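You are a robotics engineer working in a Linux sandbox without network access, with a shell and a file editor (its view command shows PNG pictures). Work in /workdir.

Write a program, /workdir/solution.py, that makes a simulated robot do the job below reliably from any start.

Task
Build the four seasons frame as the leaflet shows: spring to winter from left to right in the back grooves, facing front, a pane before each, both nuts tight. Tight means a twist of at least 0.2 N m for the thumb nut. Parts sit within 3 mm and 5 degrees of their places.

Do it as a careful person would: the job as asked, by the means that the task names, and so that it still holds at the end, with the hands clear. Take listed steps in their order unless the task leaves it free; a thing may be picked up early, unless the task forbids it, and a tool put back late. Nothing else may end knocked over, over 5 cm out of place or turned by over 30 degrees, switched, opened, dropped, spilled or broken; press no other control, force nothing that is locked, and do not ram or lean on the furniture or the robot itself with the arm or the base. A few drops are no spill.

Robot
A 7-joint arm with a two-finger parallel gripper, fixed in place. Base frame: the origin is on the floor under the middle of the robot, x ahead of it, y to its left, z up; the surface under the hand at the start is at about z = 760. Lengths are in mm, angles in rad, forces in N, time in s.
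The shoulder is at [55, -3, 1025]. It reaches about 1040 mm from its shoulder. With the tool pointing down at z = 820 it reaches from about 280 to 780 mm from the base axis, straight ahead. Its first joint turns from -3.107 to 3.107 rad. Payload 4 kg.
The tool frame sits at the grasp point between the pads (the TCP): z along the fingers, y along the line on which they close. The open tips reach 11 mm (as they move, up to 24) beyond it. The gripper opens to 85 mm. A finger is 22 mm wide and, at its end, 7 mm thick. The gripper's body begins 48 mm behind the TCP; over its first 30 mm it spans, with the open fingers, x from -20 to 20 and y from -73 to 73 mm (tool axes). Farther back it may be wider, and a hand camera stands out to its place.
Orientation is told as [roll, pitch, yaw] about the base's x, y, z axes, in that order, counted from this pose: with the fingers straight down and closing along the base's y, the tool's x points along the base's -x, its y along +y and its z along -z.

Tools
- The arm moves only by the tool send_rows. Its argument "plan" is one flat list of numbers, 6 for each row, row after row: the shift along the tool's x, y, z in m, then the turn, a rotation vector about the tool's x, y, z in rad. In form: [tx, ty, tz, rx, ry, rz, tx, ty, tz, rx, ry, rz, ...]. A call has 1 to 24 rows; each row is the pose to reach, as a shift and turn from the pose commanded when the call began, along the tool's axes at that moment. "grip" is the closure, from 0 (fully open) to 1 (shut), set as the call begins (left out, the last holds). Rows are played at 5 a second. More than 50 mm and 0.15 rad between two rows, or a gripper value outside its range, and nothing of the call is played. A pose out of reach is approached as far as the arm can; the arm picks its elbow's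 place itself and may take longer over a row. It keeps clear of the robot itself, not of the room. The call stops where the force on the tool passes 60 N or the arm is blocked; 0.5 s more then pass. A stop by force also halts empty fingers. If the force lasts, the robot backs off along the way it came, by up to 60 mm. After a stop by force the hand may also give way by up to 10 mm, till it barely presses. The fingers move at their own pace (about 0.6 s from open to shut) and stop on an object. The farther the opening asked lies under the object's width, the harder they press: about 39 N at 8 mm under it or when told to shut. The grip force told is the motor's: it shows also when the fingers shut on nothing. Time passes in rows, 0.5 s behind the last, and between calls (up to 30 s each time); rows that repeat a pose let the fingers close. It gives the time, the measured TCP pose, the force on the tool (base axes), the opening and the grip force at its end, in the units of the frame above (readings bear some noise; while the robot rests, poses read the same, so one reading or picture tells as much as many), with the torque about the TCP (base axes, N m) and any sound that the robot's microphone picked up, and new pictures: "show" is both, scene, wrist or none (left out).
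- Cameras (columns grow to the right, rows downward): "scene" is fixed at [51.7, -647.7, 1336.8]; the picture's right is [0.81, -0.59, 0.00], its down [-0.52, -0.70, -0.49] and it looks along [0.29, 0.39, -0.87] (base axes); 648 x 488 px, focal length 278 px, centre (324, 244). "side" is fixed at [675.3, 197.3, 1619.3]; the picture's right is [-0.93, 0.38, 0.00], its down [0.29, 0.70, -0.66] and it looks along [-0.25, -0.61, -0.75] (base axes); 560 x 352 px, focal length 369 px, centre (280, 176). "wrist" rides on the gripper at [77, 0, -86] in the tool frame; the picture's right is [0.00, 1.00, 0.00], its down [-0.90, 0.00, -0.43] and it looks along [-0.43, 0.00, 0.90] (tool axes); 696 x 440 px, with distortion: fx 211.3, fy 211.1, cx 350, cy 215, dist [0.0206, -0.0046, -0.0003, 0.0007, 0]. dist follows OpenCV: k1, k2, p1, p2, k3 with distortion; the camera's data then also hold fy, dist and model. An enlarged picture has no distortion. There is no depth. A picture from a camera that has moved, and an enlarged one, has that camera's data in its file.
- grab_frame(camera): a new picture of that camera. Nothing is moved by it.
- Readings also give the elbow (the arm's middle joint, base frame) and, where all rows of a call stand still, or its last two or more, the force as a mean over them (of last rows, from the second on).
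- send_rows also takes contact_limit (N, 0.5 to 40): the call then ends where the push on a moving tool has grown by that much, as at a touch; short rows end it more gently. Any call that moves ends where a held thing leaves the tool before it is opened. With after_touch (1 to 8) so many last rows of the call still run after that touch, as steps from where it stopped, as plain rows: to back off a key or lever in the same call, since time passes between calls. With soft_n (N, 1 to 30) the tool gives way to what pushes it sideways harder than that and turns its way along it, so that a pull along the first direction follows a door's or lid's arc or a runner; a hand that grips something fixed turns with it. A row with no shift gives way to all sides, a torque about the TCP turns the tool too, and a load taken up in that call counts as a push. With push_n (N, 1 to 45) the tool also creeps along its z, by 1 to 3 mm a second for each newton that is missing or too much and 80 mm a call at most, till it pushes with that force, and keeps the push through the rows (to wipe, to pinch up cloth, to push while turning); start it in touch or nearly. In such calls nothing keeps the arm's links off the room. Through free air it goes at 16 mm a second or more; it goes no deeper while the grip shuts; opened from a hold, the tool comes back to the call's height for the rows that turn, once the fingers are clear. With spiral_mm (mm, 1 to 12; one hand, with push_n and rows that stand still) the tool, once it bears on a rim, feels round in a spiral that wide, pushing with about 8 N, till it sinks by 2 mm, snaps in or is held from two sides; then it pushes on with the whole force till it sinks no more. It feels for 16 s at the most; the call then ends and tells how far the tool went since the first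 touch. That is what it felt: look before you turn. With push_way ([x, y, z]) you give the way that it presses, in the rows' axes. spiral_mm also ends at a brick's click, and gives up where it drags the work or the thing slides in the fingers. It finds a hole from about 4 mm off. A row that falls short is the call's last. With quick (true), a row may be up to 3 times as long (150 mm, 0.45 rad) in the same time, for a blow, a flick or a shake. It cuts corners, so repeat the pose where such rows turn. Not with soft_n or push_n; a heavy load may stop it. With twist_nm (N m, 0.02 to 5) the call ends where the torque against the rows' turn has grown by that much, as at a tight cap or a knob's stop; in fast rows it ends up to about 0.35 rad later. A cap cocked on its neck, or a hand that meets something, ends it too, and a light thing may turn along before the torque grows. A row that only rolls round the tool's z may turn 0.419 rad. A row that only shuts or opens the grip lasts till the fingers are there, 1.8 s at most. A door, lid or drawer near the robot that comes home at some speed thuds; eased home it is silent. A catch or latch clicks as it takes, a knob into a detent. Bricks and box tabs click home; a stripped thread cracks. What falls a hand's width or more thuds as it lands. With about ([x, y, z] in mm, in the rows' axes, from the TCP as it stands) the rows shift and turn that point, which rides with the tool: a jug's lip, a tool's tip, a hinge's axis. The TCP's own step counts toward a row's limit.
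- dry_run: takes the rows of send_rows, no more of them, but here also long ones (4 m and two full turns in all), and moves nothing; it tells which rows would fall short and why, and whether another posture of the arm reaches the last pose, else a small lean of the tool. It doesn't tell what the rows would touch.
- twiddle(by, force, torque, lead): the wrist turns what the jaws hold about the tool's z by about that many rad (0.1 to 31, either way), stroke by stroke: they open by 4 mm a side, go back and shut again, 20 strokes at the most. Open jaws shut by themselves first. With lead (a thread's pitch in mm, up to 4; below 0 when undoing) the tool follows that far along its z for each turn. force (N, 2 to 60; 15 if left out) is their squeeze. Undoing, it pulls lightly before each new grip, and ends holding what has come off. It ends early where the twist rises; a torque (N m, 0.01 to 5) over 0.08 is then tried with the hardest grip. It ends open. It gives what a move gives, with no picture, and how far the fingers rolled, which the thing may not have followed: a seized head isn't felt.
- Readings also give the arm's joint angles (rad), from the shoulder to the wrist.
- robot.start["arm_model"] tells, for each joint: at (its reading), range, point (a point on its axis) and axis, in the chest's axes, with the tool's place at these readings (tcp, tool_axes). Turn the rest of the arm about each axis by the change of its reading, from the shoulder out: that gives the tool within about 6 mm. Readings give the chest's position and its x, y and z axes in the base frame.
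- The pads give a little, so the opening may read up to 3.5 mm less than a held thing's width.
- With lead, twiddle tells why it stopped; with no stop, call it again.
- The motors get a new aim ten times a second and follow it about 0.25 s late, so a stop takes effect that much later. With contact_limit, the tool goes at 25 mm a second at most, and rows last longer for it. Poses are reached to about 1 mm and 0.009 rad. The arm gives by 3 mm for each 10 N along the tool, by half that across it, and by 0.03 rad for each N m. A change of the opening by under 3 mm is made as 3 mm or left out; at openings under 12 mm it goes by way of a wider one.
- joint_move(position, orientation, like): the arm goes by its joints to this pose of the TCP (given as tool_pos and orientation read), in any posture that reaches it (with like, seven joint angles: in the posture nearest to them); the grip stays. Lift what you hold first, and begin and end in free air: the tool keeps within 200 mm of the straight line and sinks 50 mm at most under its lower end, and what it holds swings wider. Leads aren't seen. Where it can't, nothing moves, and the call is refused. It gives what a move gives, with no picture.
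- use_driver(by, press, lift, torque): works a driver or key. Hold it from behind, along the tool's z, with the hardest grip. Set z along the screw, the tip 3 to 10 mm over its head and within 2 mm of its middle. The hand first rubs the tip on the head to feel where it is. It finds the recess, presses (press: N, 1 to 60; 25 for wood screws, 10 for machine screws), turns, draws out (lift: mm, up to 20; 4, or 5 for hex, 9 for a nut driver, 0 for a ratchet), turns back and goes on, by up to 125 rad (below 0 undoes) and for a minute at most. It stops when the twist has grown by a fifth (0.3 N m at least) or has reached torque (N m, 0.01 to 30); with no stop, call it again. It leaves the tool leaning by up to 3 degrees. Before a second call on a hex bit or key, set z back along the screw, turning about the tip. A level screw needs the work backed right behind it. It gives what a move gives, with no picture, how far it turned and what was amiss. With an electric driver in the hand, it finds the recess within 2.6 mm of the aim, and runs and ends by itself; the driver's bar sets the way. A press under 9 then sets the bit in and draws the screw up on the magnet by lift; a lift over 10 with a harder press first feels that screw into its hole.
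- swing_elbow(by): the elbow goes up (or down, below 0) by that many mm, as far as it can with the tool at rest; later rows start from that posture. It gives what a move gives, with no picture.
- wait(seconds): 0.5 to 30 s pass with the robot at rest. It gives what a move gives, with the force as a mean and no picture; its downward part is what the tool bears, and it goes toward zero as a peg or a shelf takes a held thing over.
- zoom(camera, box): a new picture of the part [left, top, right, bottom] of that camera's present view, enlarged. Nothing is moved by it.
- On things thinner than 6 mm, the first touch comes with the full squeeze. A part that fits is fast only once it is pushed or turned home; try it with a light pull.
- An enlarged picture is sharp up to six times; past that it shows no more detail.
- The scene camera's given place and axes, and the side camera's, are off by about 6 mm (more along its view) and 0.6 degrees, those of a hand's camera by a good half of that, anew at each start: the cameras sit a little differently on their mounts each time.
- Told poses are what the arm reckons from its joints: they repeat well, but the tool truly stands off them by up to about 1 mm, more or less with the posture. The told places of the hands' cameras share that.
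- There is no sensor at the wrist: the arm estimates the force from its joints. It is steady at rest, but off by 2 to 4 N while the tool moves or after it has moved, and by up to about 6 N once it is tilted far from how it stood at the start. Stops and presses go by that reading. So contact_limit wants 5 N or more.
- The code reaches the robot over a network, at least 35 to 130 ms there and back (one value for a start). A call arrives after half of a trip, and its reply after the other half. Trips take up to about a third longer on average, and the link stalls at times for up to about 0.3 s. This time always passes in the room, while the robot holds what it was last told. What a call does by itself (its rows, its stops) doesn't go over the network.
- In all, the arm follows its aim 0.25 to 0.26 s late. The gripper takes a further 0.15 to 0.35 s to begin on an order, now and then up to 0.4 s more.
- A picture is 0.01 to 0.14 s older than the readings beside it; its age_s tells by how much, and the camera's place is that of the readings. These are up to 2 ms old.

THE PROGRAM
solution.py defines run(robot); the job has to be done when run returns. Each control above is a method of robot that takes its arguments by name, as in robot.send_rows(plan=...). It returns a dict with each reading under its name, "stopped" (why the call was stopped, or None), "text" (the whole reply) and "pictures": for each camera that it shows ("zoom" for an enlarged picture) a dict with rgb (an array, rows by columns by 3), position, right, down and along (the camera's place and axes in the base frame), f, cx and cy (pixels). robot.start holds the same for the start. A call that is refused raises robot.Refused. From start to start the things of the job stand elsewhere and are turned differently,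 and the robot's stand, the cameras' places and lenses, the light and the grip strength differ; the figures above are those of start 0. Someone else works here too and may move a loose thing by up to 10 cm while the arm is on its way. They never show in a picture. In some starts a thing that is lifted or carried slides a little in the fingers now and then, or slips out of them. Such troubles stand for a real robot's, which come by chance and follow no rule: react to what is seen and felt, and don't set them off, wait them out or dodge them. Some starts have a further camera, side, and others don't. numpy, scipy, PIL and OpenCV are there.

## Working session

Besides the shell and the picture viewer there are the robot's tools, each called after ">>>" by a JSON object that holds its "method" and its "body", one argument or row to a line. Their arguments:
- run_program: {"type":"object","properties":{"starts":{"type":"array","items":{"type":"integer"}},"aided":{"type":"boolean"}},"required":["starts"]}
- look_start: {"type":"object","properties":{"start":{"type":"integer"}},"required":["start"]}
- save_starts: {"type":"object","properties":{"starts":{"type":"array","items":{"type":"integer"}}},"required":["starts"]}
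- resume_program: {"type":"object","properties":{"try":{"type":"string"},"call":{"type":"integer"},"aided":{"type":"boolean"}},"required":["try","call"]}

Start 0 reads:
time: 0.0
tool_pos: [184.2, -421.6, 1082.1]
orientation: [-0.002, 0.0, 0.002]
ft_force: [0.0, 0.0, 0.0]
wrist_torque: [0.0, 0.0, 0.0]
width: 85.2
grasp_force: 0.1
joint angles: [-1.016, 0.311, 0.387, 1.386, -0.117, 1.466, -1.742]
elbow: [124.0, -114.1, 1425.0]
chest position: [-0.0, 0.0, 1024.8]
chest axes: [[1.0, -0.0002, 0.0], [0.0002, 1.0, 0.0], [0.0, 0.0, 1.0]]
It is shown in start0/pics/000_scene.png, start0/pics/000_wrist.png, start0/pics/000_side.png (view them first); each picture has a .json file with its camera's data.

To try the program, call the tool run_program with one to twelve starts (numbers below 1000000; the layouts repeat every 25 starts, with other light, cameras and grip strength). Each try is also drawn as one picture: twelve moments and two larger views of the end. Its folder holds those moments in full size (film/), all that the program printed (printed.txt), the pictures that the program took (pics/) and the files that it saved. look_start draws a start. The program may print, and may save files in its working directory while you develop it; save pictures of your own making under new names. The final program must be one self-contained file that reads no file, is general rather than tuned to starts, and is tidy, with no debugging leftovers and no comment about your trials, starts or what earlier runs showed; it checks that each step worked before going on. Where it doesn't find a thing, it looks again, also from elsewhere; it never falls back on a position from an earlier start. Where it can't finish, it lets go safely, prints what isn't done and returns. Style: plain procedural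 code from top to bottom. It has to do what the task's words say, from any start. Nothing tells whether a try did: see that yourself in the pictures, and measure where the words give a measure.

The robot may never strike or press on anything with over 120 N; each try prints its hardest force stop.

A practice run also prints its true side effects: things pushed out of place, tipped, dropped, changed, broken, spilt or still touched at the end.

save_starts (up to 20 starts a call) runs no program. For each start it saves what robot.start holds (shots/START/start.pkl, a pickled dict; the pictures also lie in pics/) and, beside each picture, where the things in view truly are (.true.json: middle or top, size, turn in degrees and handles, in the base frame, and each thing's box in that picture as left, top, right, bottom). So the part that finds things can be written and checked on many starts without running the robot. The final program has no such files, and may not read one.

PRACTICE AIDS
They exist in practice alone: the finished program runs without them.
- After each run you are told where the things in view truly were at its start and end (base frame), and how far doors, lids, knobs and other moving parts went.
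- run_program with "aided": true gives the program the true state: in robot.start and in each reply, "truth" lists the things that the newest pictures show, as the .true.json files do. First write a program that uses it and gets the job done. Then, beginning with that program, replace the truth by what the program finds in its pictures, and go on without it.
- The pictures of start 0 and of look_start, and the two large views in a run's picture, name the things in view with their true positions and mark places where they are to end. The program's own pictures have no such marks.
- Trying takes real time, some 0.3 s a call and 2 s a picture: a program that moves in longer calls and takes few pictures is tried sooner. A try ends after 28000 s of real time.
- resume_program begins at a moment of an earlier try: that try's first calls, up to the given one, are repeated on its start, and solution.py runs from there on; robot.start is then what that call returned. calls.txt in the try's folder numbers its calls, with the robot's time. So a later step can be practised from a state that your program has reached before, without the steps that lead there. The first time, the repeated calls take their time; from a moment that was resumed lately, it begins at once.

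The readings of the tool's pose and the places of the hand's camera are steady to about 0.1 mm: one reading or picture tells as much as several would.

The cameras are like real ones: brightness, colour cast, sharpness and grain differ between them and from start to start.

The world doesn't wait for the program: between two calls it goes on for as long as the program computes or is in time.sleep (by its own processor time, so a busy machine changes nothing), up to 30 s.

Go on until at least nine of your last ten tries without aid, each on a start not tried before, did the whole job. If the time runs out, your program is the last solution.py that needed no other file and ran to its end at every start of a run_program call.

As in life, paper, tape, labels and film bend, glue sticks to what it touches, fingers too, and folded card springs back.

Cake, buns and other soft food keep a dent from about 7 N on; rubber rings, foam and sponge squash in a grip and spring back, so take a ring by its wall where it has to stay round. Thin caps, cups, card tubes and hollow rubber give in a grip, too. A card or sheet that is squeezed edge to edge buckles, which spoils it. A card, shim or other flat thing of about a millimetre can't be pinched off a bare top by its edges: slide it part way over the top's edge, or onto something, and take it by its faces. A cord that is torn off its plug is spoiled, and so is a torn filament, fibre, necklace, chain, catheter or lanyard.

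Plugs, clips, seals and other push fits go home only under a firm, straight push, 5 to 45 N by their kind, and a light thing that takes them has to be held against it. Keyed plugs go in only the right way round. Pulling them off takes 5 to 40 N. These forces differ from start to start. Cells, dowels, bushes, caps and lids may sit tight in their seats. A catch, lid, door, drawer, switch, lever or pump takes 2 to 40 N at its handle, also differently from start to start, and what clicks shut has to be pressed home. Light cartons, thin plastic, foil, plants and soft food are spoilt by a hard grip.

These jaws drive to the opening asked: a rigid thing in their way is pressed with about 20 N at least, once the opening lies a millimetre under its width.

```bash
cd /workdir; ls -laR . | head -50; cat start0/pics/*.json; nproc; free -g; python3 -c "import cv2, scipy, numpy; print(cv2.__version__, scipy.__version__, numpy.__version__)"
```

```text
.:
total 16
drwxr-xr-x  4 agent agent 4096 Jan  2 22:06 .
drwxr-xr-x 22 root  root  4096 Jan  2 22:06 ..
drwxr-xr-x  2 agent agent 4096 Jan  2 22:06 pics
drwxr-xr-x  3 agent agent 4096 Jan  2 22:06 start0

./pics:
total 8
drwxr-xr-x 2 agent agent 4096 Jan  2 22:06 .
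drwxr-xr-x 4 agent agent 4096 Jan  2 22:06 ..

./start0:
total 12
drwxr-xr-x 3 agent agent 4096 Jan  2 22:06 .
drwxr-xr-x 4 agent agent 4096 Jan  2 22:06 ..
drwxr-xr-x 2 agent agent 4096 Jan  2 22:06 pics

./start0/pics:
total 1248
drwxr-xr-x 2 agent agent   4096 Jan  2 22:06 .
drwxr-xr-x 3 agent agent   4096 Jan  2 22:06 ..
-rw-r--r-- 1 agent agent    196 Jan  1  1970 000_scene.json
-rw-r--r-- 1 agent agent 480871 Jan  1  1970 000_scene.png
-rw-r--r-- 1 agent agent    196 Jan  1  1970 000_side.json
-rw-r--r-- 1 agent agent 335414 Jan  1  1970 000_side.png
-rw-r--r-- 1 agent agent    274 Jan  1  1970 000_wrist.json
-rw-r--r-- 1 agent agent 434416 Jan  1  1970 000_wrist.png
{"position": [51.7, -647.7, 1336.8], "right": [0.8055, -0.5926, 0.0], "down": [-0.5178, -0.7038, -0.4864], "along": [0.2882, 0.3918, -0.8737], "f": 277.6, "cx": 324.0, "cy": 244.0, "age_s": 0.089}{"position": [675.3, 197.3, 1619.3], "right": [-0.9257, 0.3781, 0.0], "down": [0.2852, 0.6983, -0.6565], "along": [-0.2482, -0.6078, -0.7543], "f": 368.7, "cx": 280.0, "cy": 176.0, "age_s": 0.094}{"position": [109.3, -423.0, 1168.7], "right": [-0.0019, 1.0, -0.0002], "down": [0.9031, 0.0017, 0.4296], "along": [0.4296, 0.0006, -0.9031], "f": 211.3, "cx": 350.0, "cy": 215.0, "fy": 211.1, "dist": [0.0206, -0.0046, -0.0003, 0.0007, 0], "model": "radial", "age_s": 0.088}2
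               total        used        free      shared  buff/cache   available
Mem:               3           0           3           0           0           3
Swap:              0           0           0
4.12.0 1.16.1 2.3.5
```

View /workdir/start0/pics/000_scene.png

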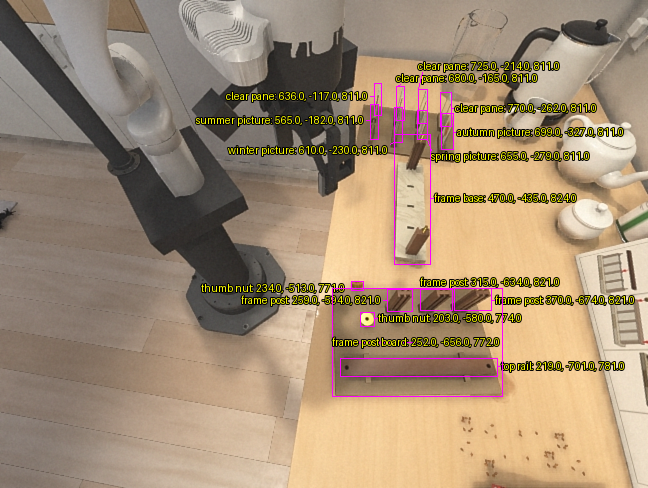

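View /workdir/start0/pics/000_wrist.png

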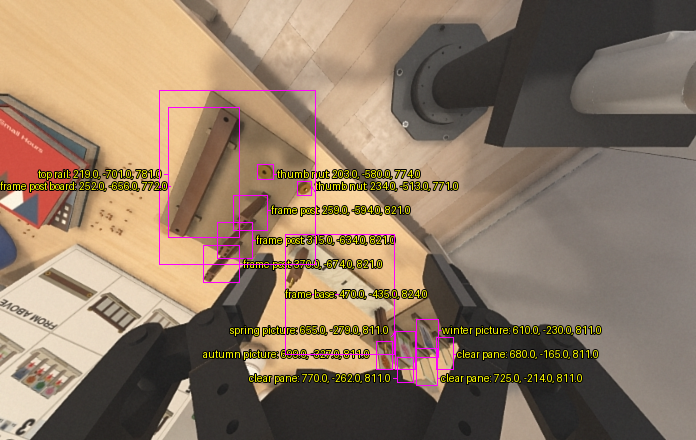

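View /workdir/start0/pics/000_side.png

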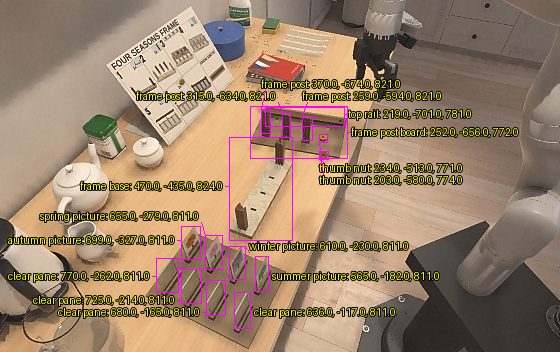

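>>> {"method": "save_starts", "body": {
  "starts": [0,1,2,3,4,5,6,7,8,9,10,11,12,13,14,15,16,17,18,19]
}}

```text
shots/0: start.pkl, pics/000_scene.true.json, pics/000_wrist.true.json, pics/000_side.true.json
shots/1: start.pkl, pics/000_scene.true.json, pics/000_wrist.true.json, pics/000_side.true.json
shots/2: start.pkl, pics/000_scene.true.json, pics/000_wrist.true.json, pics/000_side.true.json
shots/3: start.pkl, pics/000_scene.true.json, pics/000_wrist.true.json, pics/000_side.true.json
shots/4: start.pkl, pics/000_scene.true.json, pics/000_wrist.true.json, pics/000_side.true.json
shots/5: start.pkl, pics/000_scene.true.json, pics/000_wrist.true.json, pics/000_side.true.json
shots/6: start.pkl, pics/000_scene.true.json, pics/000_wrist.true.json, pics/000_side.true.json
shots/7: start.pkl, pics/000_scene.true.json, pics/000_wrist.true.json, pics/000_side.true.json
shots/8: start.pkl, pics/000_scene.true.json, pics/000_wrist.true.json, pics/000_side.true.json
shots/9: start.pkl, pics/000_scene.true.json, pics/000_wrist.true.json, pics/000_side.true.json
shots/10: start.pkl, pics/000_scene.true.json, pics/000_wrist.true.json, pics/000_side.true.json
shots/11: start.pkl, pics/000_scene.true.json, pics/000_wrist.true.json, pics/000_side.true.json
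shots/12: start.pkl, pics/000_scene.true.json, pics/000_wrist.true.json, pics/000_side.true.json
shots/13: start.pkl, pics/000_scene.true.json, pics/000_wrist.true.json, pics/000_side.true.json
shots/14: start.pkl, pics/000_scene.true.json, pics/000_wrist.true.json, pics/000_side.true.json
shots/15: start.pkl, pics/000_scene.true.json, pics/000_wrist.true.json, pics/000_side.true.json
shots/16: start.pkl, pics/000_scene.true.json, pics/000_wrist.true.json, pics/000_side.true.json
shots/17: start.pkl, pics/000_scene.true.json, pics/000_wrist.true.json, pics/000_side.true.json
shots/18: start.pkl, pics/000_scene.true.json, pics/000_wrist.true.json, pics/000_side.true.json
shots/19: start.pkl, pics/000_scene.true.json, pics/000_wrist.true.json, pics/000_side.true.json
```

```bash
cd /workdir; ls -R shots | head -40; cat shots/0/pics/*.true.json
```

```text
shots:
0
1
10
11
12
13
14
15
16
17
18
19
2
3
4
5
6
7
8
9

shots/0:
pics
start.pkl

shots/0/pics:
000_scene.json
000_scene.png
000_scene.true.json
000_side.json
000_side.png
000_side.true.json
000_wrist.json
000_wrist.png
000_wrist.true.json

shots/1:
pics
start.pkl
{"time_s": 0.0, "things": [{"name": "frame post", "centre": [259.0, -594.0, 821.0], "size": [14.0, 24.0, 102.0], "yaw": -126.0, "tilt": 0, "foot_top_z": [770.0, 872.0], "box": [387, 289, 412, 311]}, {"name": "frame post", "centre": [315.0, -634.0, 821.0], "size": [14.0, 24.0, 102.0], "yaw": -126.0, "tilt": 0, "foot_top_z": [770.0, 872.0], "box": [420, 289, 452, 310]}, {"name": "frame post", "centre": [370.0, -674.0, 821.0], "size": [14.0, 24.0, 102.0], "yaw": -126.0, "tilt": 0, "foot_top_z": [770.0, 872.0], "box": [454, 288, 491, 310]}, {"name": "spring picture", "centre": [655.0, -279.0, 811.0], "size": [56.0, 3.0, 86.0], "yaw": -137.0, "tilt": 0, "foot_top_z":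 [768.0, 854.0], "box": [417, 110, 427, 139]}, {"name": "clear pane", "centre": [636.0, -117.0, 811.0], "size": [56.0, 3.0, 86.0], "yaw": -137.0, "tilt": 0, "foot_top_z": [768.0, 854.0], "box": [374, 83, 381, 115]}, {"name": "summer picture", "centre": [565.0, -182.0, 811.0], "size": [56.0, 3.0, 86.0], "yaw": -137.0, "tilt": 0, "foot_top_z": [768.0, 854.0], "box": [370, 104, 378, 139]}, {"name": "clear pane", "centre": [680.0, -165.0, 811.0], "size": [56.0, 3.0, 86.0], "yaw": -137.0, "tilt": 0, "foot_top_z": [768.0, 854.0], "box": [396, 86, 404, 120]}, {"name": "autumn picture", "centre": [699.0, -327.0, 811.0], "size": [56.0, 3.0, 86.0], "yaw": -137.0, "tilt": 0, "foot_top_z": [768.0, 854.0], "box": [441, 113, 453, 149]}, {"name": "clear pane", "centre": [725.0, -214.0, 811.0], "size": [56.0, 3.0, 86.0], "yaw": -137.0, "tilt": 0, "foot_top_z": [768.0, 854.0], "box": [418, 89, 427, 123]}, {"name": "winter picture", "centre": [610.0, -230.0, 811.0], "size": [56.0, 3.0, 86.0], "yaw": -137.0, "tilt": 0, "foot_top_z": [768.0, 854.0], "box": [394, 107, 402, 142]}, {"name": "clear pane", "centre": [770.0, -262.0, 811.0], "size": [56.0, 3.0, 86.0], "yaw": -137.0, "tilt": 0, "foot_top_z": [768.0, 854.0], "box": [440, 92, 451, 126]}, {"name": "top rail", "centre": [219.0, -701.0, 781.0], "size": [280.0, 28.0, 10.0], "yaw": -36.0, "tilt": 0, "foot_top_z": [776.0, 786.0], "box": [340, 358, 497, 376]}, {"name": "thumb nut", "centre": [234.0, -513.0, 771.0], "size": [26.0, 24.0, 13.0], "yaw": -8.0, "tilt": 49, "foot_top_z": [753.0, 789.0], "box": [351, 281, 363, 290]}, {"name": "thumb nut", "centre": [203.0, -580.0, 774.0], "size": [26.0, 24.0, 13.0], "yaw": 97.0, "tilt": 0, "foot_top_z": [768.0, 781.0], "box": [360, 312, 374, 326]}, {"name": "frame post board", "centre": [252.0, -656.0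, 772.0], "size": [200.0, 300.0, 24.0], "yaw": -126.0, "tilt": 0, "foot_top_z": [760.0, 784.0], "box": [332, 288, 502, 396]}, {"name": "frame base", "centre": [470.0, -435.0, 824.0], "size": [290.0, 68.0, 128.0], "yaw": -135.0, "tilt": 0, "foot_top_z": [760.0, 888.0], "box": [394, 134, 430, 264]}]}{"time_s": 0.0, "things": [{"name": "frame post", "centre": [259.0, -594.0, 821.0], "size": [14.0, 24.0, 102.0], "yaw": -126.0, "tilt": 0, "foot_top_z": [770.0, 872.0], "box": [302, 116, 312, 140]}, {"name": "frame post", "centre": [315.0, -634.0, 821.0], "size": [14.0, 24.0, 102.0], "yaw": -126.0, "tilt": 0, "foot_top_z": [770.0, 872.0], "box": [282, 112, 290, 137]}, {"name": "frame post", "centre": [370.0, -674.0, 821.0], "size": [14.0, 24.0, 102.0], "yaw": -126.0, "tilt": 0, "foot_top_z": [770.0, 872.0], "box": [261, 109, 270, 133]}, {"name": "spring picture", "centre": [655.0, -279.0, 811.0], "size": [56.0, 3.0, 86.0], "yaw": -137.0, "tilt": 0, "foot_top_z": [768.0, 854.0], "box": [205, 235, 222, 269]}, {"name": "clear pane", "centre": [636.0, -117.0, 811.0], "size": [56.0, 3.0, 86.0], "yaw": -137.0, "tilt": 0, "foot_top_z": [768.0, 854.0], "box": [234, 292, 250, 328]}, {"name": "summer picture", "centre": [565.0, -182.0, 811.0], "size": [56.0, 3.0, 86.0], "yaw": -137.0, "tilt": 0, "foot_top_z": [768.0, 854.0], "box": [255, 256, 268, 291]}, {"name": "clear pane", "centre": [680.0, -165.0, 811.0], "size": [56.0, 3.0, 86.0], "yaw": -137.0, "tilt": 0, "foot_top_z": [768.0, 854.0], "box": [206, 280, 225, 315]}, {"name": "autumn picture", "centre": [699.0, -327.0, 811.0], "size": [56.0, 3.0, 86.0], "yaw": -137.0, "tilt": 0, "foot_top_z": [768.0, 854.0], "box": [181, 226, 200, 259]}, {"name": "clear pane", "centre": [725.0, -214.0, 811.0], "size": [56.0, 3.0, 86.0], "yaw": -137.0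, "tilt": 0, "foot_top_z": [768.0, 854.0], "box": [181, 269, 201, 303]}, {"name": "winter picture", "centre": [610.0, -230.0, 811.0], "size": [56.0, 3.0, 86.0], "yaw": -137.0, "tilt": 0, "foot_top_z": [768.0, 854.0], "box": [229, 246, 245, 279]}, {"name": "clear pane", "centre": [770.0, -262.0, 811.0], "size": [56.0, 3.0, 86.0], "yaw": -137.0, "tilt": 0, "foot_top_z": [768.0, 854.0], "box": [156, 258, 178, 292]}, {"name": "top rail", "centre": [219.0, -701.0, 781.0], "size": [280.0, 28.0, 10.0], "yaw": -36.0, "tilt": 0, "foot_top_z": [776.0, 786.0], "box": [265, 107, 344, 126]}, {"name": "thumb nut", "centre": [234.0, -513.0, 771.0], "size": [26.0, 24.0, 13.0], "yaw": -8.0, "tilt": 49, "foot_top_z": [753.0, 789.0], "box": [319, 151, 328, 159]}, {"name": "thumb nut", "centre": [203.0, -580.0, 774.0], "size": [26.0, 24.0, 13.0], "yaw": 97.0, "tilt": 0, "foot_top_z": [768.0, 781.0], "box": [319, 134, 327, 142]}, {"name": "frame post board", "centre": [252.0, -656.0, 772.0], "size": [200.0, 300.0, 24.0], "yaw": -126.0, "tilt": 0, "foot_top_z": [760.0, 784.0], "box": [250, 106, 347, 158]}, {"name": "frame base", "centre": [470.0, -435.0, 824.0], "size": [290.0, 68.0, 128.0], "yaw": -135.0, "tilt": 0, "foot_top_z": [760.0, 888.0], "box": [229, 137, 292, 240]}]}{"time_s": 0.0, "things": [{"name": "frame post", "centre": [259.0, -594.0, 821.0], "size": [14.0, 24.0, 102.0], "yaw": -126.0, "tilt": 0, "foot_top_z": [770.0, 872.0], "box": [233, 195, 267, 230]}, {"name": "frame post", "centre": [315.0, -634.0, 821.0], "size": [14.0, 24.0, 102.0], "yaw": -126.0, "tilt": 0, "foot_top_z": [770.0, 872.0], "box": [217, 222, 252, 258]}, {"name": "frame post", "centre": [370.0, -674.0, 821.0], "size": [14.0, 24.0, 102.0], "yaw": -126.0, "tilt": 0, "foot_top_z": [770.0, 872.0], "box": [203,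 245, 239, 282]}, {"name": "spring picture", "centre": [655.0, -279.0, 811.0], "size": [56.0, 3.0, 86.0], "yaw": -137.0, "tilt": 0, "foot_top_z": [768.0, 854.0], "box": [395, 331, 415, 369]}, {"name": "clear pane", "centre": [636.0, -117.0, 811.0], "size": [56.0, 3.0, 86.0], "yaw": -137.0, "tilt": 0, "foot_top_z": [768.0, 854.0]}, {"name": "summer picture", "centre": [565.0, -182.0, 811.0], "size": [56.0, 3.0, 86.0], "yaw": -137.0, "tilt": 0, "foot_top_z": [768.0, 854.0]}, {"name": "clear pane", "centre": [680.0, -165.0, 811.0], "size": [56.0, 3.0, 86.0], "yaw": -137.0, "tilt": 0, "foot_top_z": [768.0, 854.0], "box": [436, 337, 453, 369]}, {"name": "autumn picture", "centre": [699.0, -327.0, 811.0], "size": [56.0, 3.0, 86.0], "yaw": -137.0, "tilt": 0, "foot_top_z": [768.0, 854.0], "box": [376, 341, 392, 369]}, {"name": "clear pane", "centre": [725.0, -214.0, 811.0], "size": [56.0, 3.0, 86.0], "yaw": -137.0, "tilt": 0, "foot_top_z": [768.0, 854.0], "box": [416, 348, 437, 385]}, {"name": "winter picture", "centre": [610.0, -230.0, 811.0], "size": [56.0, 3.0, 86.0], "yaw": -137.0, "tilt": 0, "foot_top_z": [768.0, 854.0], "box": [416, 319, 438, 357]}, {"name": "clear pane", "centre": [770.0, -262.0, 811.0], "size": [56.0, 3.0, 86.0], "yaw": -137.0, "tilt": 0, "foot_top_z": [768.0, 854.0], "box": [397, 357, 413, 382]}, {"name": "top rail", "centre": [219.0, -701.0, 781.0], "size": [280.0, 28.0, 10.0], "yaw": -36.0, "tilt": 0, "foot_top_z": [776.0, 786.0], "box": [168, 107, 239, 237]}, {"name": "thumb nut", "centre": [234.0, -513.0, 771.0], "size": [26.0, 24.0, 13.0], "yaw": -8.0, "tilt": 49, "foot_top_z": [753.0, 789.0], "box": [297, 181, 311, 195]}, {"name": "thumb nut", "centre": [203.0, -580.0, 774.0], "size": [26.0, 24.0, 13.0], "yaw": 97.0, "tilt": 0, "foot_top_z": [768.0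, 781.0], "box": [257, 164, 273, 179]}, {"name": "frame post board", "centre": [252.0, -656.0, 772.0], "size": [200.0, 300.0, 24.0], "yaw": -126.0, "tilt": 0, "foot_top_z": [760.0, 784.0], "box": [159, 90, 315, 264]}, {"name": "frame base", "centre": [470.0, -435.0, 824.0], "size": [290.0, 68.0, 128.0], "yaw": -135.0, "tilt": 0, "foot_top_z": [760.0, 888.0], "box": [285, 234, 394, 354]}]}
```

>>> {"method": "save_starts", "body": {
  "starts": [20,21,22,23,24,25,26,27,28,29,30,31,32,33,34,35,36,37,38,39]
}}

```text
shots/20: start.pkl, pics/000_scene.true.json, pics/000_wrist.true.json, pics/000_side.true.json
shots/21: start.pkl, pics/000_scene.true.json, pics/000_wrist.true.json, pics/000_side.true.json
shots/22: start.pkl, pics/000_scene.true.json, pics/000_wrist.true.json, pics/000_side.true.json
shots/23: start.pkl, pics/000_scene.true.json, pics/000_wrist.true.json, pics/000_side.true.json
shots/24: start.pkl, pics/000_scene.true.json, pics/000_wrist.true.json, pics/000_side.true.json
shots/25: start.pkl, pics/000_scene.true.json, pics/000_wrist.true.json, pics/000_side.true.json
shots/26: start.pkl, pics/000_scene.true.json, pics/000_wrist.true.json, pics/000_side.true.json
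shots/27: start.pkl, pics/000_scene.true.json, pics/000_wrist.true.json, pics/000_side.true.json
shots/28: start.pkl, pics/000_scene.true.json, pics/000_wrist.true.json, pics/000_side.true.json
shots/29: start.pkl, pics/000_scene.true.json, pics/000_wrist.true.json, pics/000_side.true.json
shots/30: start.pkl, pics/000_scene.true.json, pics/000_wrist.true.json, pics/000_side.true.json
shots/31: start.pkl, pics/000_scene.true.json, pics/000_wrist.true.json, pics/000_side.true.json
shots/32: start.pkl, pics/000_scene.true.json, pics/000_wrist.true.json, pics/000_side.true.json
shots/33: start.pkl, pics/000_scene.true.json, pics/000_wrist.true.json, pics/000_side.true.json
shots/34: start.pkl, pics/000_scene.true.json, pics/000_wrist.true.json, pics/000_side.true.json
shots/35: start.pkl, pics/000_scene.true.json, pics/000_wrist.true.json, pics/000_side.true.json
shots/36: start.pkl, pics/000_scene.true.json, pics/000_wrist.true.json, pics/000_side.true.json
shots/37: start.pkl, pics/000_scene.true.json, pics/000_wrist.true.json, pics/000_side.true.json
shots/38: start.pkl, pics/000_scene.true.json, pics/000_wrist.true.json, pics/000_side.true.json
shots/39: start.pkl, pics/000_scene.true.json, pics/000_wrist.true.json, pics/000_side.true.json
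```

```bash
cd /workdir; cat > /tmp/summ.py <<'E'
import json,glob,pickle
for s in range(40):
    st=pickle.load(open(f'shots/{s}/start.pkl','rb'))
    th={}
    for f in sorted(glob.glob(f'shots/{s}/pics/*.true.json')):
        for t in json.load(open(f))['things']:
            th[(t['name'],tuple(t['centre']))]=t
    print('==',s,st['tool_pos'],st['orientation'],list(st['pictures']), st['pictures']['scene']['position'])
    if s<8 or s==25:
      for k,t in sorted(th.items()):
        print('   ',t['name'],t['centre'],t['size'],t['yaw'],t['tilt'],t['foot_top_z'])
st=pickle.load(open(f'shots/0/start.pkl','rb'))
for k,v in st.items():
    if k!='pictures': print(k,v)
print({k:v for k,v in st['pictures']['wrist'].items() if k!='rgb'})
E
python3 /tmp/summ.py
```

```text
== 0 [184.2, -421.6, 1082.1] [-0.002, 0.0, 0.002] ['scene', 'wrist', 'side'] [  51.7 -647.7 1336.8]
    autumn picture [699.0, -327.0, 811.0] [56.0, 3.0, 86.0] -137.0 0 [768.0, 854.0]
    clear pane [636.0, -117.0, 811.0] [56.0, 3.0, 86.0] -137.0 0 [768.0, 854.0]
    clear pane [680.0, -165.0, 811.0] [56.0, 3.0, 86.0] -137.0 0 [768.0, 854.0]
    clear pane [725.0, -214.0, 811.0] [56.0, 3.0, 86.0] -137.0 0 [768.0, 854.0]
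    clear pane [770.0, -262.0, 811.0] [56.0, 3.0, 86.0] -137.0 0 [768.0, 854.0]
    frame base [470.0, -435.0, 824.0] [290.0, 68.0, 128.0] -135.0 0 [760.0, 888.0]
    frame post [259.0, -594.0, 821.0] [14.0, 24.0, 102.0] -126.0 0 [770.0, 872.0]
    frame post [315.0, -634.0, 821.0] [14.0, 24.0, 102.0] -126.0 0 [770.0, 872.0]
    frame post [370.0, -674.0, 821.0] [14.0, 24.0, 102.0] -126.0 0 [770.0, 872.0]
    frame post board [252.0, -656.0, 772.0] [200.0, 300.0, 24.0] -126.0 0 [760.0, 784.0]
    spring picture [655.0, -279.0, 811.0] [56.0, 3.0, 86.0] -137.0 0 [768.0, 854.0]
    summer picture [565.0, -182.0, 811.0] [56.0, 3.0, 86.0] -137.0 0 [768.0, 854.0]
    thumb nut [203.0, -580.0, 774.0] [26.0, 24.0, 13.0] 97.0 0 [768.0, 781.0]
    thumb nut [234.0, -513.0, 771.0] [26.0, 24.0, 13.0] -8.0 49 [753.0, 789.0]
    top rail [219.0, -701.0, 781.0] [280.0, 28.0, 10.0] -36.0 0 [776.0, 786.0]
    winter picture [610.0, -230.0, 811.0] [56.0, 3.0, 86.0] -137.0 0 [768.0, 854.0]
== 1 [64.3, -455.9, 1031.4] [-0.002, 0.0, 0.0] ['scene', 'wrist', 'side'] [ 398.7 -497.8 1496.7]
    autumn picture [609.0, -392.0, 811.0] [56.0, 3.0, 86.0] -136.0 0 [768.0, 854.0]
    clear pane [542.0, -182.0, 811.0] [56.0, 3.0, 86.0] -136.0 0 [768.0, 854.0]
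    clear pane [587.0, -230.0, 811.0] [56.0, 3.0, 86.0] -136.0 0 [768.0, 854.0]
    clear pane [633.0, -278.0, 811.0] [56.0, 3.0, 86.0] -136.0 0 [768.0, 854.0]
    clear pane [678.0, -326.0, 811.0] [56.0, 3.0, 86.0] -136.0 0 [768.0, 854.0]
    frame base [364.0, -470.0, 824.0] [290.0, 68.0, 128.0] -135.0 0 [760.0, 888.0]
    frame post [156.0, -629.0, 821.0] [14.0, 24.0, 102.0] -129.0 0 [770.0, 872.0]
    frame post [209.0, -671.0, 821.0] [14.0, 24.0, 102.0] -129.0 0 [770.0, 872.0]
    frame post [262.0, -714.0, 821.0] [14.0, 24.0, 102.0] -129.0 0 [770.0, 872.0]
    frame post board [145.0, -690.0, 772.0] [200.0, 300.0, 24.0] -129.0 0 [760.0, 784.0]
    spring picture [563.0, -344.0, 811.0] [56.0, 3.0, 86.0] -136.0 0 [768.0, 854.0]
    summer picture [472.0, -249.0, 811.0] [56.0, 3.0, 86.0] -136.0 0 [768.0, 854.0]
    thumb nut [66.0, -617.0, 774.0] [26.0, 24.0, 13.0] -129.0 0 [768.0, 781.0]
    thumb nut [105.0, -568.0, 774.0] [26.0, 24.0, 13.0] -129.0 0 [768.0, 781.0]
    top rail [111.0, -733.0, 781.0] [280.0, 28.0, 10.0] -39.0 0 [776.0, 786.0]
    winter picture [518.0, -296.0, 811.0] [56.0, 3.0, 86.0] -136.0 0 [768.0, 854.0]
== 2 [207.2, -314.0, 1110.5] [0.0, 0.0, 0.002] ['scene', 'wrist', 'side'] [ 399.7 -647.3 1496.8]
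    autumn picture [702.0, -178.0, 811.0] [56.0, 3.0, 86.0] -132.0 0 [768.0, 854.0]
    clear pane [620.0, 27.0, 811.0] [56.0, 3.0, 86.0] -132.0 0 [768.0, 854.0]
    clear pane [669.0, -18.0, 811.0] [56.0, 3.0, 86.0] -132.0 0 [768.0, 854.0]
    clear pane [718.0, -62.0, 811.0] [56.0, 3.0, 86.0] -132.0 0 [768.0, 854.0]
    clear pane [766.0, -107.0, 811.0] [56.0, 3.0, 86.0] -132.0 0 [768.0, 854.0]
    frame base [470.0, -293.0, 824.0] [290.0, 68.0, 128.0] -135.0 0 [760.0, 888.0]
    frame post [286.0, -457.0, 821.0] [14.0, 24.0, 102.0] -139.0 0 [770.0, 872.0]
    frame post [330.0, -509.0, 821.0] [14.0, 24.0, 102.0] -139.0 0 [770.0, 872.0]
    frame post [374.0, -561.0, 821.0] [14.0, 24.0, 102.0] -139.0 0 [770.0, 872.0]
    frame post board [263.0, -516.0, 772.0] [200.0, 300.0, 24.0] -139.0 0 [760.0, 784.0]
    spring picture [653.0, -133.0, 811.0] [56.0, 3.0, 86.0] -132.0 0 [768.0, 854.0]
    summer picture [555.0, -45.0, 811.0] [56.0, 3.0, 86.0] -132.0 0 [768.0, 854.0]
    thumb nut [199.0, -429.0, 774.0] [26.0, 24.0, 13.0] -139.0 0 [768.0, 781.0]
    thumb nut [235.0, -406.0, 774.0] [26.0, 24.0, 13.0] -17.0 0 [768.0, 781.0]
    top rail [222.0, -552.0, 781.0] [280.0, 28.0, 10.0] -49.0 0 [776.0, 786.0]
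    winter picture [604.0, -89.0, 811.0] [56.0, 3.0, 86.0] -132.0 0 [768.0, 854.0]
== 3 [128.7, -472.8, 1012.9] [0.003, 0.0, -0.002] ['scene', 'wrist', 'side'] [  53.7 -649.8 1497.5]
    autumn picture [717.0, -302.0, 811.0] [56.0, 3.0, 86.0] -136.0 0 [768.0, 854.0]
    clear pane [647.0, -94.0, 811.0] [56.0, 3.0, 86.0] -136.0 0 [768.0, 854.0]
    clear pane [693.0, -141.0, 811.0] [56.0, 3.0, 86.0] -136.0 0 [768.0, 854.0]
    clear pane [739.0, -188.0, 811.0] [56.0, 3.0, 86.0] -136.0 0 [768.0, 854.0]
    clear pane [785.0, -235.0, 811.0] [56.0, 3.0, 86.0] -136.0 0 [768.0, 854.0]
    frame post [306.0, -555.0, 821.0] [14.0, 24.0, 102.0] -123.0 0 [770.0, 872.0]
    frame post [363.0, -592.0, 821.0] [14.0, 24.0, 102.0] -123.0 0 [770.0, 872.0]
    frame post [421.0, -628.0, 821.0] [14.0, 24.0, 102.0] -123.0 0 [770.0, 872.0]
    frame post board [302.0, -618.0, 772.0] [200.0, 300.0, 24.0] -123.0 0 [760.0, 784.0]
    spring picture [671.0, -255.0, 811.0] [56.0, 3.0, 86.0] -136.0 0 [768.0, 854.0]
    summer picture [578.0, -161.0, 811.0] [56.0, 3.0, 86.0] -136.0 0 [768.0, 854.0]
    thumb nut [215.0, -553.0, 774.0] [26.0, 24.0, 13.0] -123.0 0 [768.0, 781.0]
    thumb nut [248.0, -501.0, 774.0] [26.0, 24.0, 13.0] -123.0 0 [768.0, 781.0]
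    top rail [272.0, -664.0, 781.0] [280.0, 28.0, 10.0] -33.0 0 [776.0, 786.0]
    winter picture [624.0, -208.0, 811.0] [56.0, 3.0, 86.0] -136.0 0 [768.0, 854.0]
== 4 [18.5, -375.1, 1073.5] [0.002, 0.0, -0.001] ['scene', 'wrist', 'side'] [ 398.8 -500.7 1496.3]
    autumn picture [603.0, -368.0, 811.0] [56.0, 3.0, 86.0] -128.0 0 [768.0, 854.0]
    clear pane [506.0, -171.0, 811.0] [56.0, 3.0, 86.0] -128.0 0 [768.0, 854.0]
    clear pane [558.0, -211.0, 811.0] [56.0, 3.0, 86.0] -128.0 0 [768.0, 854.0]
    clear pane [610.0, -252.0, 811.0] [56.0, 3.0, 86.0] -128.0 0 [768.0, 854.0]
    clear pane [662.0, -293.0, 811.0] [56.0, 3.0, 86.0] -128.0 0 [768.0, 854.0]
    frame post [179.0, -606.0, 821.0] [14.0, 24.0, 102.0] -132.0 0 [770.0, 872.0]
    frame post [230.0, -651.0, 821.0] [14.0, 24.0, 102.0] -132.0 0 [770.0, 872.0]
    frame post [280.0, -697.0, 821.0] [14.0, 24.0, 102.0] -132.0 0 [770.0, 872.0]
    frame post board [165.0, -667.0, 772.0] [200.0, 300.0, 24.0] -132.0 0 [760.0, 784.0]
    spring picture [551.0, -328.0, 811.0] [56.0, 3.0, 86.0] -128.0 0 [768.0, 854.0]
    summer picture [447.0, -246.0, 811.0] [56.0, 3.0, 86.0] -128.0 0 [768.0, 854.0]
    thumb nut [89.0, -589.0, 774.0] [26.0, 24.0, 13.0] -132.0 0 [768.0, 781.0]
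    thumb nut [152.0, -539.0, 774.0] [26.0, 24.0, 13.0] 10.0 0 [768.0, 781.0]
    top rail [128.0, -708.0, 781.0] [280.0, 28.0, 10.0] -42.0 0 [776.0, 786.0]
    winter picture [499.0, -287.0, 811.0] [56.0, 3.0, 86.0] -128.0 0 [768.0, 854.0]
== 5 [423.4, -33.1, 1069.9] [0.0, -0.002, 0.0] ['scene', 'wrist', 'side'] [  50.5 -497.8 1496.5]
    autumn picture [631.0, -318.0, 811.0] [56.0, 3.0, 86.0] -130.0 0 [768.0, 854.0]
    clear pane [540.0, -118.0, 811.0] [56.0, 3.0, 86.0] -130.0 0 [768.0, 854.0]
    clear pane [591.0, -160.0, 811.0] [56.0, 3.0, 86.0] -130.0 0 [768.0, 854.0]
    clear pane [642.0, -202.0, 811.0] [56.0, 3.0, 86.0] -130.0 0 [768.0, 854.0]
    clear pane [692.0, -245.0, 811.0] [56.0, 3.0, 86.0] -130.0 0 [768.0, 854.0]
    frame post [219.0, -564.0, 821.0] [14.0, 24.0, 102.0] -135.0 0 [770.0, 872.0]
    frame post [267.0, -612.0, 821.0] [14.0, 24.0, 102.0] -135.0 0 [770.0, 872.0]
    frame post [315.0, -659.0, 821.0] [14.0, 24.0, 102.0] -135.0 0 [770.0, 872.0]
    picture board [586.0, -219.0, 772.0] [200.0, 280.0, 24.0] -130.0 0 [760.0, 784.0]
    spring picture [580.0, -276.0, 811.0] [56.0, 3.0, 86.0] -130.0 0 [768.0, 854.0]
    summer picture [479.0, -192.0, 811.0] [56.0, 3.0, 86.0] -130.0 0 [768.0, 854.0]
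    thumb nut [152.0, -540.0, 774.0] [26.0, 24.0, 13.0] -144.0 0 [768.0, 781.0]
    thumb nut [182.0, -505.0, 774.0] [26.0, 24.0, 13.0] -71.0 0 [768.0, 781.0]
    top rail [163.0, -663.0, 781.0] [280.0, 28.0, 10.0] -45.0 0 [776.0, 786.0]
    winter picture [530.0, -234.0, 811.0] [56.0, 3.0, 86.0] -130.0 0 [768.0, 854.0]
== 6 [516.8, -167.8, 1025.7] [0.0, -0.001, -0.001] ['scene', 'wrist', 'side'] [  52.9 -499.2 1497. ]
    autumn picture [679.0, -309.0, 811.0] [56.0, 3.0, 86.0] -132.0 0 [768.0, 854.0]
    clear pane [598.0, -105.0, 811.0] [56.0, 3.0, 86.0] -132.0 0 [768.0, 854.0]
    clear pane [647.0, -149.0, 811.0] [56.0, 3.0, 86.0] -132.0 0 [768.0, 854.0]
    clear pane [696.0, -194.0, 811.0] [56.0, 3.0, 86.0] -132.0 0 [768.0, 854.0]
    clear pane [744.0, -238.0, 811.0] [56.0, 3.0, 86.0] -132.0 0 [768.0, 854.0]
    frame base [435.0, -400.0, 824.0] [290.0, 68.0, 128.0] -135.0 0 [760.0, 888.0]
    frame post [273.0, -546.0, 821.0] [14.0, 24.0, 102.0] -133.0 0 [770.0, 872.0]
    frame post [323.0, -593.0, 821.0] [14.0, 24.0, 102.0] -133.0 0 [770.0, 872.0]
    frame post [372.0, -639.0, 821.0] [14.0, 24.0, 102.0] -133.0 0 [770.0, 872.0]
    picture board [640.0, -208.0, 772.0] [200.0, 280.0, 24.0] -132.0 0 [760.0, 784.0]
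    spring picture [631.0, -265.0, 811.0] [56.0, 3.0, 86.0] -132.0 0 [768.0, 854.0]
    summer picture [533.0, -176.0, 811.0] [56.0, 3.0, 86.0] -132.0 0 [768.0, 854.0]
    thumb nut [169.0, -512.0, 774.0] [26.0, 24.0, 13.0] -167.0 0 [768.0, 781.0]
    thumb nut [240.0, -444.0, 772.0] [26.0, 24.0, 13.0] 150.0 59 [753.0, 790.0]
    top rail [219.0, -646.0, 781.0] [280.0, 28.0, 10.0] -43.0 0 [776.0, 786.0]
    winter picture [582.0, -220.0, 811.0] [56.0, 3.0, 86.0] -132.0 0 [768.0, 854.0]
== 7 [444.9, 44.4, 1049.4] [0.0, -0.002, 0.0] ['scene', 'wrist', 'side'] [ 219.7 -646.2 1337.6]
    autumn picture [659.0, -231.0, 811.0] [56.0, 3.0, 86.0] -142.0 0 [768.0, 854.0]
    clear pane [611.0, -16.0, 811.0] [56.0, 3.0, 86.0] -142.0 0 [768.0, 854.0]
    clear pane [652.0, -68.0, 811.0] [56.0, 3.0, 86.0] -142.0 0 [768.0, 854.0]
    clear pane [693.0, -120.0, 811.0] [56.0, 3.0, 86.0] -142.0 0 [768.0, 854.0]
    clear pane [734.0, -171.0, 811.0] [56.0, 3.0, 86.0] -142.0 0 [768.0, 854.0]
    frame post [264.0, -482.0, 821.0] [14.0, 24.0, 102.0] -141.0 0 [770.0, 872.0]
    frame post [307.0, -535.0, 821.0] [14.0, 24.0, 102.0] -141.0 0 [770.0, 872.0]
    frame post [349.0, -587.0, 821.0] [14.0, 24.0, 102.0] -141.0 0 [770.0, 872.0]
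    picture board [635.0, -125.0, 772.0] [200.0, 280.0, 24.0] -142.0 0 [760.0, 784.0]
    spring picture [618.0, -180.0, 811.0] [56.0, 3.0, 86.0] -142.0 0 [768.0, 854.0]
    summer picture [535.0, -76.0, 811.0] [56.0, 3.0, 86.0] -142.0 0 [768.0, 854.0]
    thumb nut [178.0, -451.0, 774.0] [26.0, 24.0, 13.0] -141.0 0 [768.0, 781.0]
    thumb nut [247.0, -396.0, 774.0] [26.0, 24.0, 13.0] 62.0 0 [768.0, 781.0]
    top rail [197.0, -575.0, 781.0] [280.0, 28.0, 10.0] -51.0 0 [776.0, 786.0]
    winter picture [576.0, -128.0, 811.0] [56.0, 3.0, 86.0] -142.0 0 [768.0, 854.0]
== 8 [284.4, -357.2, 1033.9] [0.002, 0.0, 0.0] ['scene', 'wrist', 'side'] [ 398.6 -648.7 1496.4]
== 9 [282.3, -362.7, 1094.9] [0.0, 0.0, 0.0] ['scene', 'wrist', 'side'] [ 400.1 -500.5 1496.1]
== 10 [352.3, -295.9, 1036.2] [0.0, 0.0, 0.0] ['scene', 'wrist', 'side'] [ 399.  -648.4 1496.4]
== 11 [443.8, 44.2, 1105.4] [0.0, -0.002, 0.0] ['scene', 'wrist', 'side'] [  53.5 -648.  1497.7]
== 12 [290.6, -375.1, 1061.1] [-0.002, 0.0, 0.001] ['scene', 'wrist', 'side'] [ 400.4 -499.3 1336.2]
== 13 [85.8, -412.8, 1067.9] [0.0, 0.0, 0.0] ['scene', 'wrist', 'side'] [  53.1 -499.8 1497. ]
== 14 [481.2, -252.8, 1022.3] [-0.002, -0.002, -0.002] ['scene', 'wrist', 'side'] [ 398.6 -648.7 1496.5]
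== 15 [344.1, -305.0, 1065.8] [0.0, 0.0, 0.0] ['scene', 'wrist', 'side'] [ 402.  -649.  1496.5]
== 16 [454.2, -71.6, 1065.3] [0.0, 0.0, 0.0] ['scene', 'wrist', 'side'] [  52.9 -498.  1337.3]
== 17 [459.5, -253.9, 1087.3] [0.0, 0.0, 0.0] ['scene', 'wrist', 'side'] [  53.4 -648.8 1337.4]
== 18 [166.1, -428.4, 1050.1] [0.002, 0.002, 0.002] ['scene', 'wrist', 'side'] [ 397.9 -499.  1336.6]
== 19 [458.4, -33.7, 1041.3] [0.0, 0.0, 0.0] ['scene', 'wrist', 'side'] [ 401.4 -498.6 1496.5]
== 20 [353.2, -294.0, 1083.5] [0.0, 0.0, 0.0] ['scene', 'wrist', 'side'] [  53.4 -647.4 1338. ]
== 21 [-14.3, -459.7, 1047.6] [0.0, 0.0, 0.0] ['scene', 'wrist', 'side'] [ 398.7 -647.5 1336.8]
== 22 [153.4, -433.4, 1062.5] [-0.002, 0.0, 0.0] ['scene', 'wrist', 'side'] [ 398.7 -498.4 1496.5]
== 23 [410.9, -311.4, 1044.5] [0.0, 0.0, 0.0] ['scene', 'wrist', 'side'] [ 399.5 -648.1 1496.5]
== 24 [277.6, -366.3, 1074.2] [0.003, 0.0, -0.002] ['scene', 'wrist', 'side'] [ 399.8 -648.  1336.4]
== 25 [77.6, -367.3, 1075.3] [0.002, 0.0, 0.0] ['scene', 'wrist', 'side'] [ 398.7 -498.3 1496.5]
    autumn picture [699.0, -327.0, 811.0] [56.0, 3.0, 86.0] -137.0 0 [768.0, 854.0]
    clear pane [636.0, -116.0, 811.0] [56.0, 3.0, 86.0] -137.0 0 [768.0, 854.0]
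    clear pane [681.0, -165.0, 811.0] [56.0, 3.0, 86.0] -137.0 0 [768.0, 854.0]
    clear pane [725.0, -214.0, 811.0] [56.0, 3.0, 86.0] -137.0 0 [768.0, 854.0]
    clear pane [770.0, -262.0, 811.0] [56.0, 3.0, 86.0] -137.0 0 [768.0, 854.0]
    frame post [260.0, -594.0, 821.0] [14.0, 24.0, 102.0] -126.0 0 [770.0, 872.0]
    frame post [315.0, -634.0, 821.0] [14.0, 24.0, 102.0] -126.0 0 [770.0, 872.0]
    frame post [370.0, -674.0, 821.0] [14.0, 24.0, 102.0] -126.0 0 [770.0, 872.0]
    spring picture [655.0, -279.0, 811.0] [56.0, 3.0, 86.0] -137.0 0 [768.0, 854.0]
    summer picture [565.0, -182.0, 811.0] [56.0, 3.0, 86.0] -137.0 0 [768.0, 854.0]
    thumb nut [203.0, -580.0, 774.0] [26.0, 24.0, 13.0] 97.0 0 [768.0, 781.0]
    thumb nut [234.0, -513.0, 771.0] [26.0, 24.0, 13.0] -8.0 49 [753.0, 789.0]
    top rail [219.0, -701.0, 781.0] [280.0, 28.0, 10.0] -36.0 0 [776.0, 786.0]
    winter picture [610.0, -230.0, 811.0] [56.0, 3.0, 86.0] -137.0 0 [768.0, 854.0]
== 26 [5.2, -467.1, 1058.7] [0.0, 0.0, 0.0] ['scene', 'wrist', 'side'] [ 398.  -499.9 1496.5]
== 27 [304.8, -298.1, 1064.4] [0.0, 0.0, -0.002] ['scene', 'wrist', 'side'] [ 401.2 -648.1 1496.6]
== 28 [454.7, 37.1, 1089.5] [0.0, 0.0, 0.0] ['scene', 'wrist', 'side'] [  53.  -647.8 1497.5]
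== 29 [323.1, -326.6, 1070.7] [0.002, 0.0, 0.0] ['scene', 'wrist', 'side'] [ 398.4 -498.7 1496.5]
== 30 [329.3, -320.6, 1096.3] [0.0, 0.0, 0.0] ['scene', 'wrist', 'side'] [  54.1 -649.5 1337.8]
== 31 [453.9, 73.5, 1057.0] [0.0, 0.0, 0.0] ['scene', 'wrist', 'side'] [  53.9 -648.5 1337.9]
== 32 [458.0, 42.1, 1108.8] [0.0, -0.002, 0.0] ['scene', 'wrist', 'side'] [ 400.3 -646.9 1497. ]
== 33 [137.9, -350.1, 1103.0] [0.0, 0.0, 0.0] ['scene', 'wrist', 'side'] [ 398.7 -647.3 1337. ]
== 34 [470.4, -82.9, 1029.2] [0.0, 0.0, 0.0] ['scene', 'wrist', 'side'] [ 399.3 -647.3 1496.9]
== 35 [471.0, -276.1, 1014.1] [0.0, 0.0, 0.0] ['scene', 'wrist', 'side'] [ 400.2 -648.2 1336.5]
== 36 [196.0, -416.2, 1045.2] [0.0, 0.0, 0.0] ['scene', 'wrist', 'side'] [  52.2 -648.4 1496.8]
== 37 [391.7, -240.9, 1101.7] [0.0, 0.0, -0.002] ['scene', 'wrist', 'side'] [ 400.2 -500.  1496.2]
== 38 [55.4, -456.6, 1008.9] [0.0, 0.0, 0.0] ['scene', 'wrist', 'side'] [ 220.8 -499.  1496.2]
== 39 [202.1, -384.7, 1013.4] [0.0, 0.0, -0.002] ['scene', 'wrist', 'side'] [ 220.7 -499.5 1496.2]
stopped None
text time: 0.0
tool_pos: [184.2, -421.6, 1082.1]
orientation: [-0.002, 0.0, 0.002]
ft_force: [0.0, 0.0, 0.0]
wrist_torque: [0.0, 0.0, 0.0]
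width: 85.2
grasp_force: 0.1
joint angles: [-1.016, 0.311, 0.387, 1.386, -0.117, 1.466, -1.742]
elbow: [124.0, -114.1, 1425.0]
chest position: [-0.0, 0.0, 1024.8]
chest axes: [[1.0, -0.0002, 0.0], [0.0002, 1.0, 0.0], [0.0, 0.0, 1.0]]
time 0.0
tool_pos [184.2, -421.6, 1082.1]
orientation [-0.002, 0.0, 0.002]
ft_force [0.0, 0.0, 0.0]
wrist_torque [0.0, 0.0, 0.0]
width 85.2
grasp_force 0.1
joint angles [-1.016, 0.311, 0.387, 1.386, -0.117, 1.466, -1.742]
elbow [124.0, -114.1, 1425.0]
chest position [-0.0, 0.0, 1024.8]
chest axes [[1.0, -0.0002, 0.0], [0.0002, 1.0, 0.0], [0.0, 0.0, 1.0]]
arm_model {'at': [-1.01648, 0.31067, 0.38764, 1.38527, -0.11676, 1.46677, -1.74131], 'range': [[-3.05433, 3.05433], [-2.19911, 2.19911], [-3.05433, 3.05433], [0.03491, 2.53073], [-3.05433, 3.05433], [-2.04204, 2.04204], [-3.05433, 3.05433]], 'point': [[60.0, 0.0, -128.4], [55.4, -2.8, 0.0], [83.9, -60.9, 200.3], [124.0, -114.4, 399.9], [165.6, -317.5, 377.8], [183.7, -421.3, 366.9], [184.0, -421.5, 199.4]], 'axis': [[0.0, 0.0, 1.0], [0.8502, 0.5264, 0.0], [-0.1609, 0.2599, -0.9521], [0.9766, 0.1813, -0.1156], [-0.1699, 0.9801, 0.1026], [0.9853, 0.1707, 0.0003], [-0.0006, 0.0012, 1.0]], 'slides': [False, False, False, False, False, False, False], 'tcp': [184.1, -421.7, 57.4], 'tool_axes': [[-1.0, -0.0011, -0.0006], [-0.0011, 1.0, -0.0012], [0.0006, -0.0012, -1.0]]}
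{'position': array([ 109.3, -423. , 1168.7]), 'right': array([-1.9e-03,  1.0e+00, -2.0e-04]), 'down': array([0.9031, 0.0017, 0.4296]), 'along': array([ 4.296e-01,  6.000e-04, -9.031e-01]), 'f': 211.3, 'cx': 350.0, 'cy': 215.0, 'fy': 211.1, 'dist': array([ 0.0206, -0.0046, -0.0003,  0.0007,  0.    ]), 'model': 'radial', 'age_s': 0.088}
```

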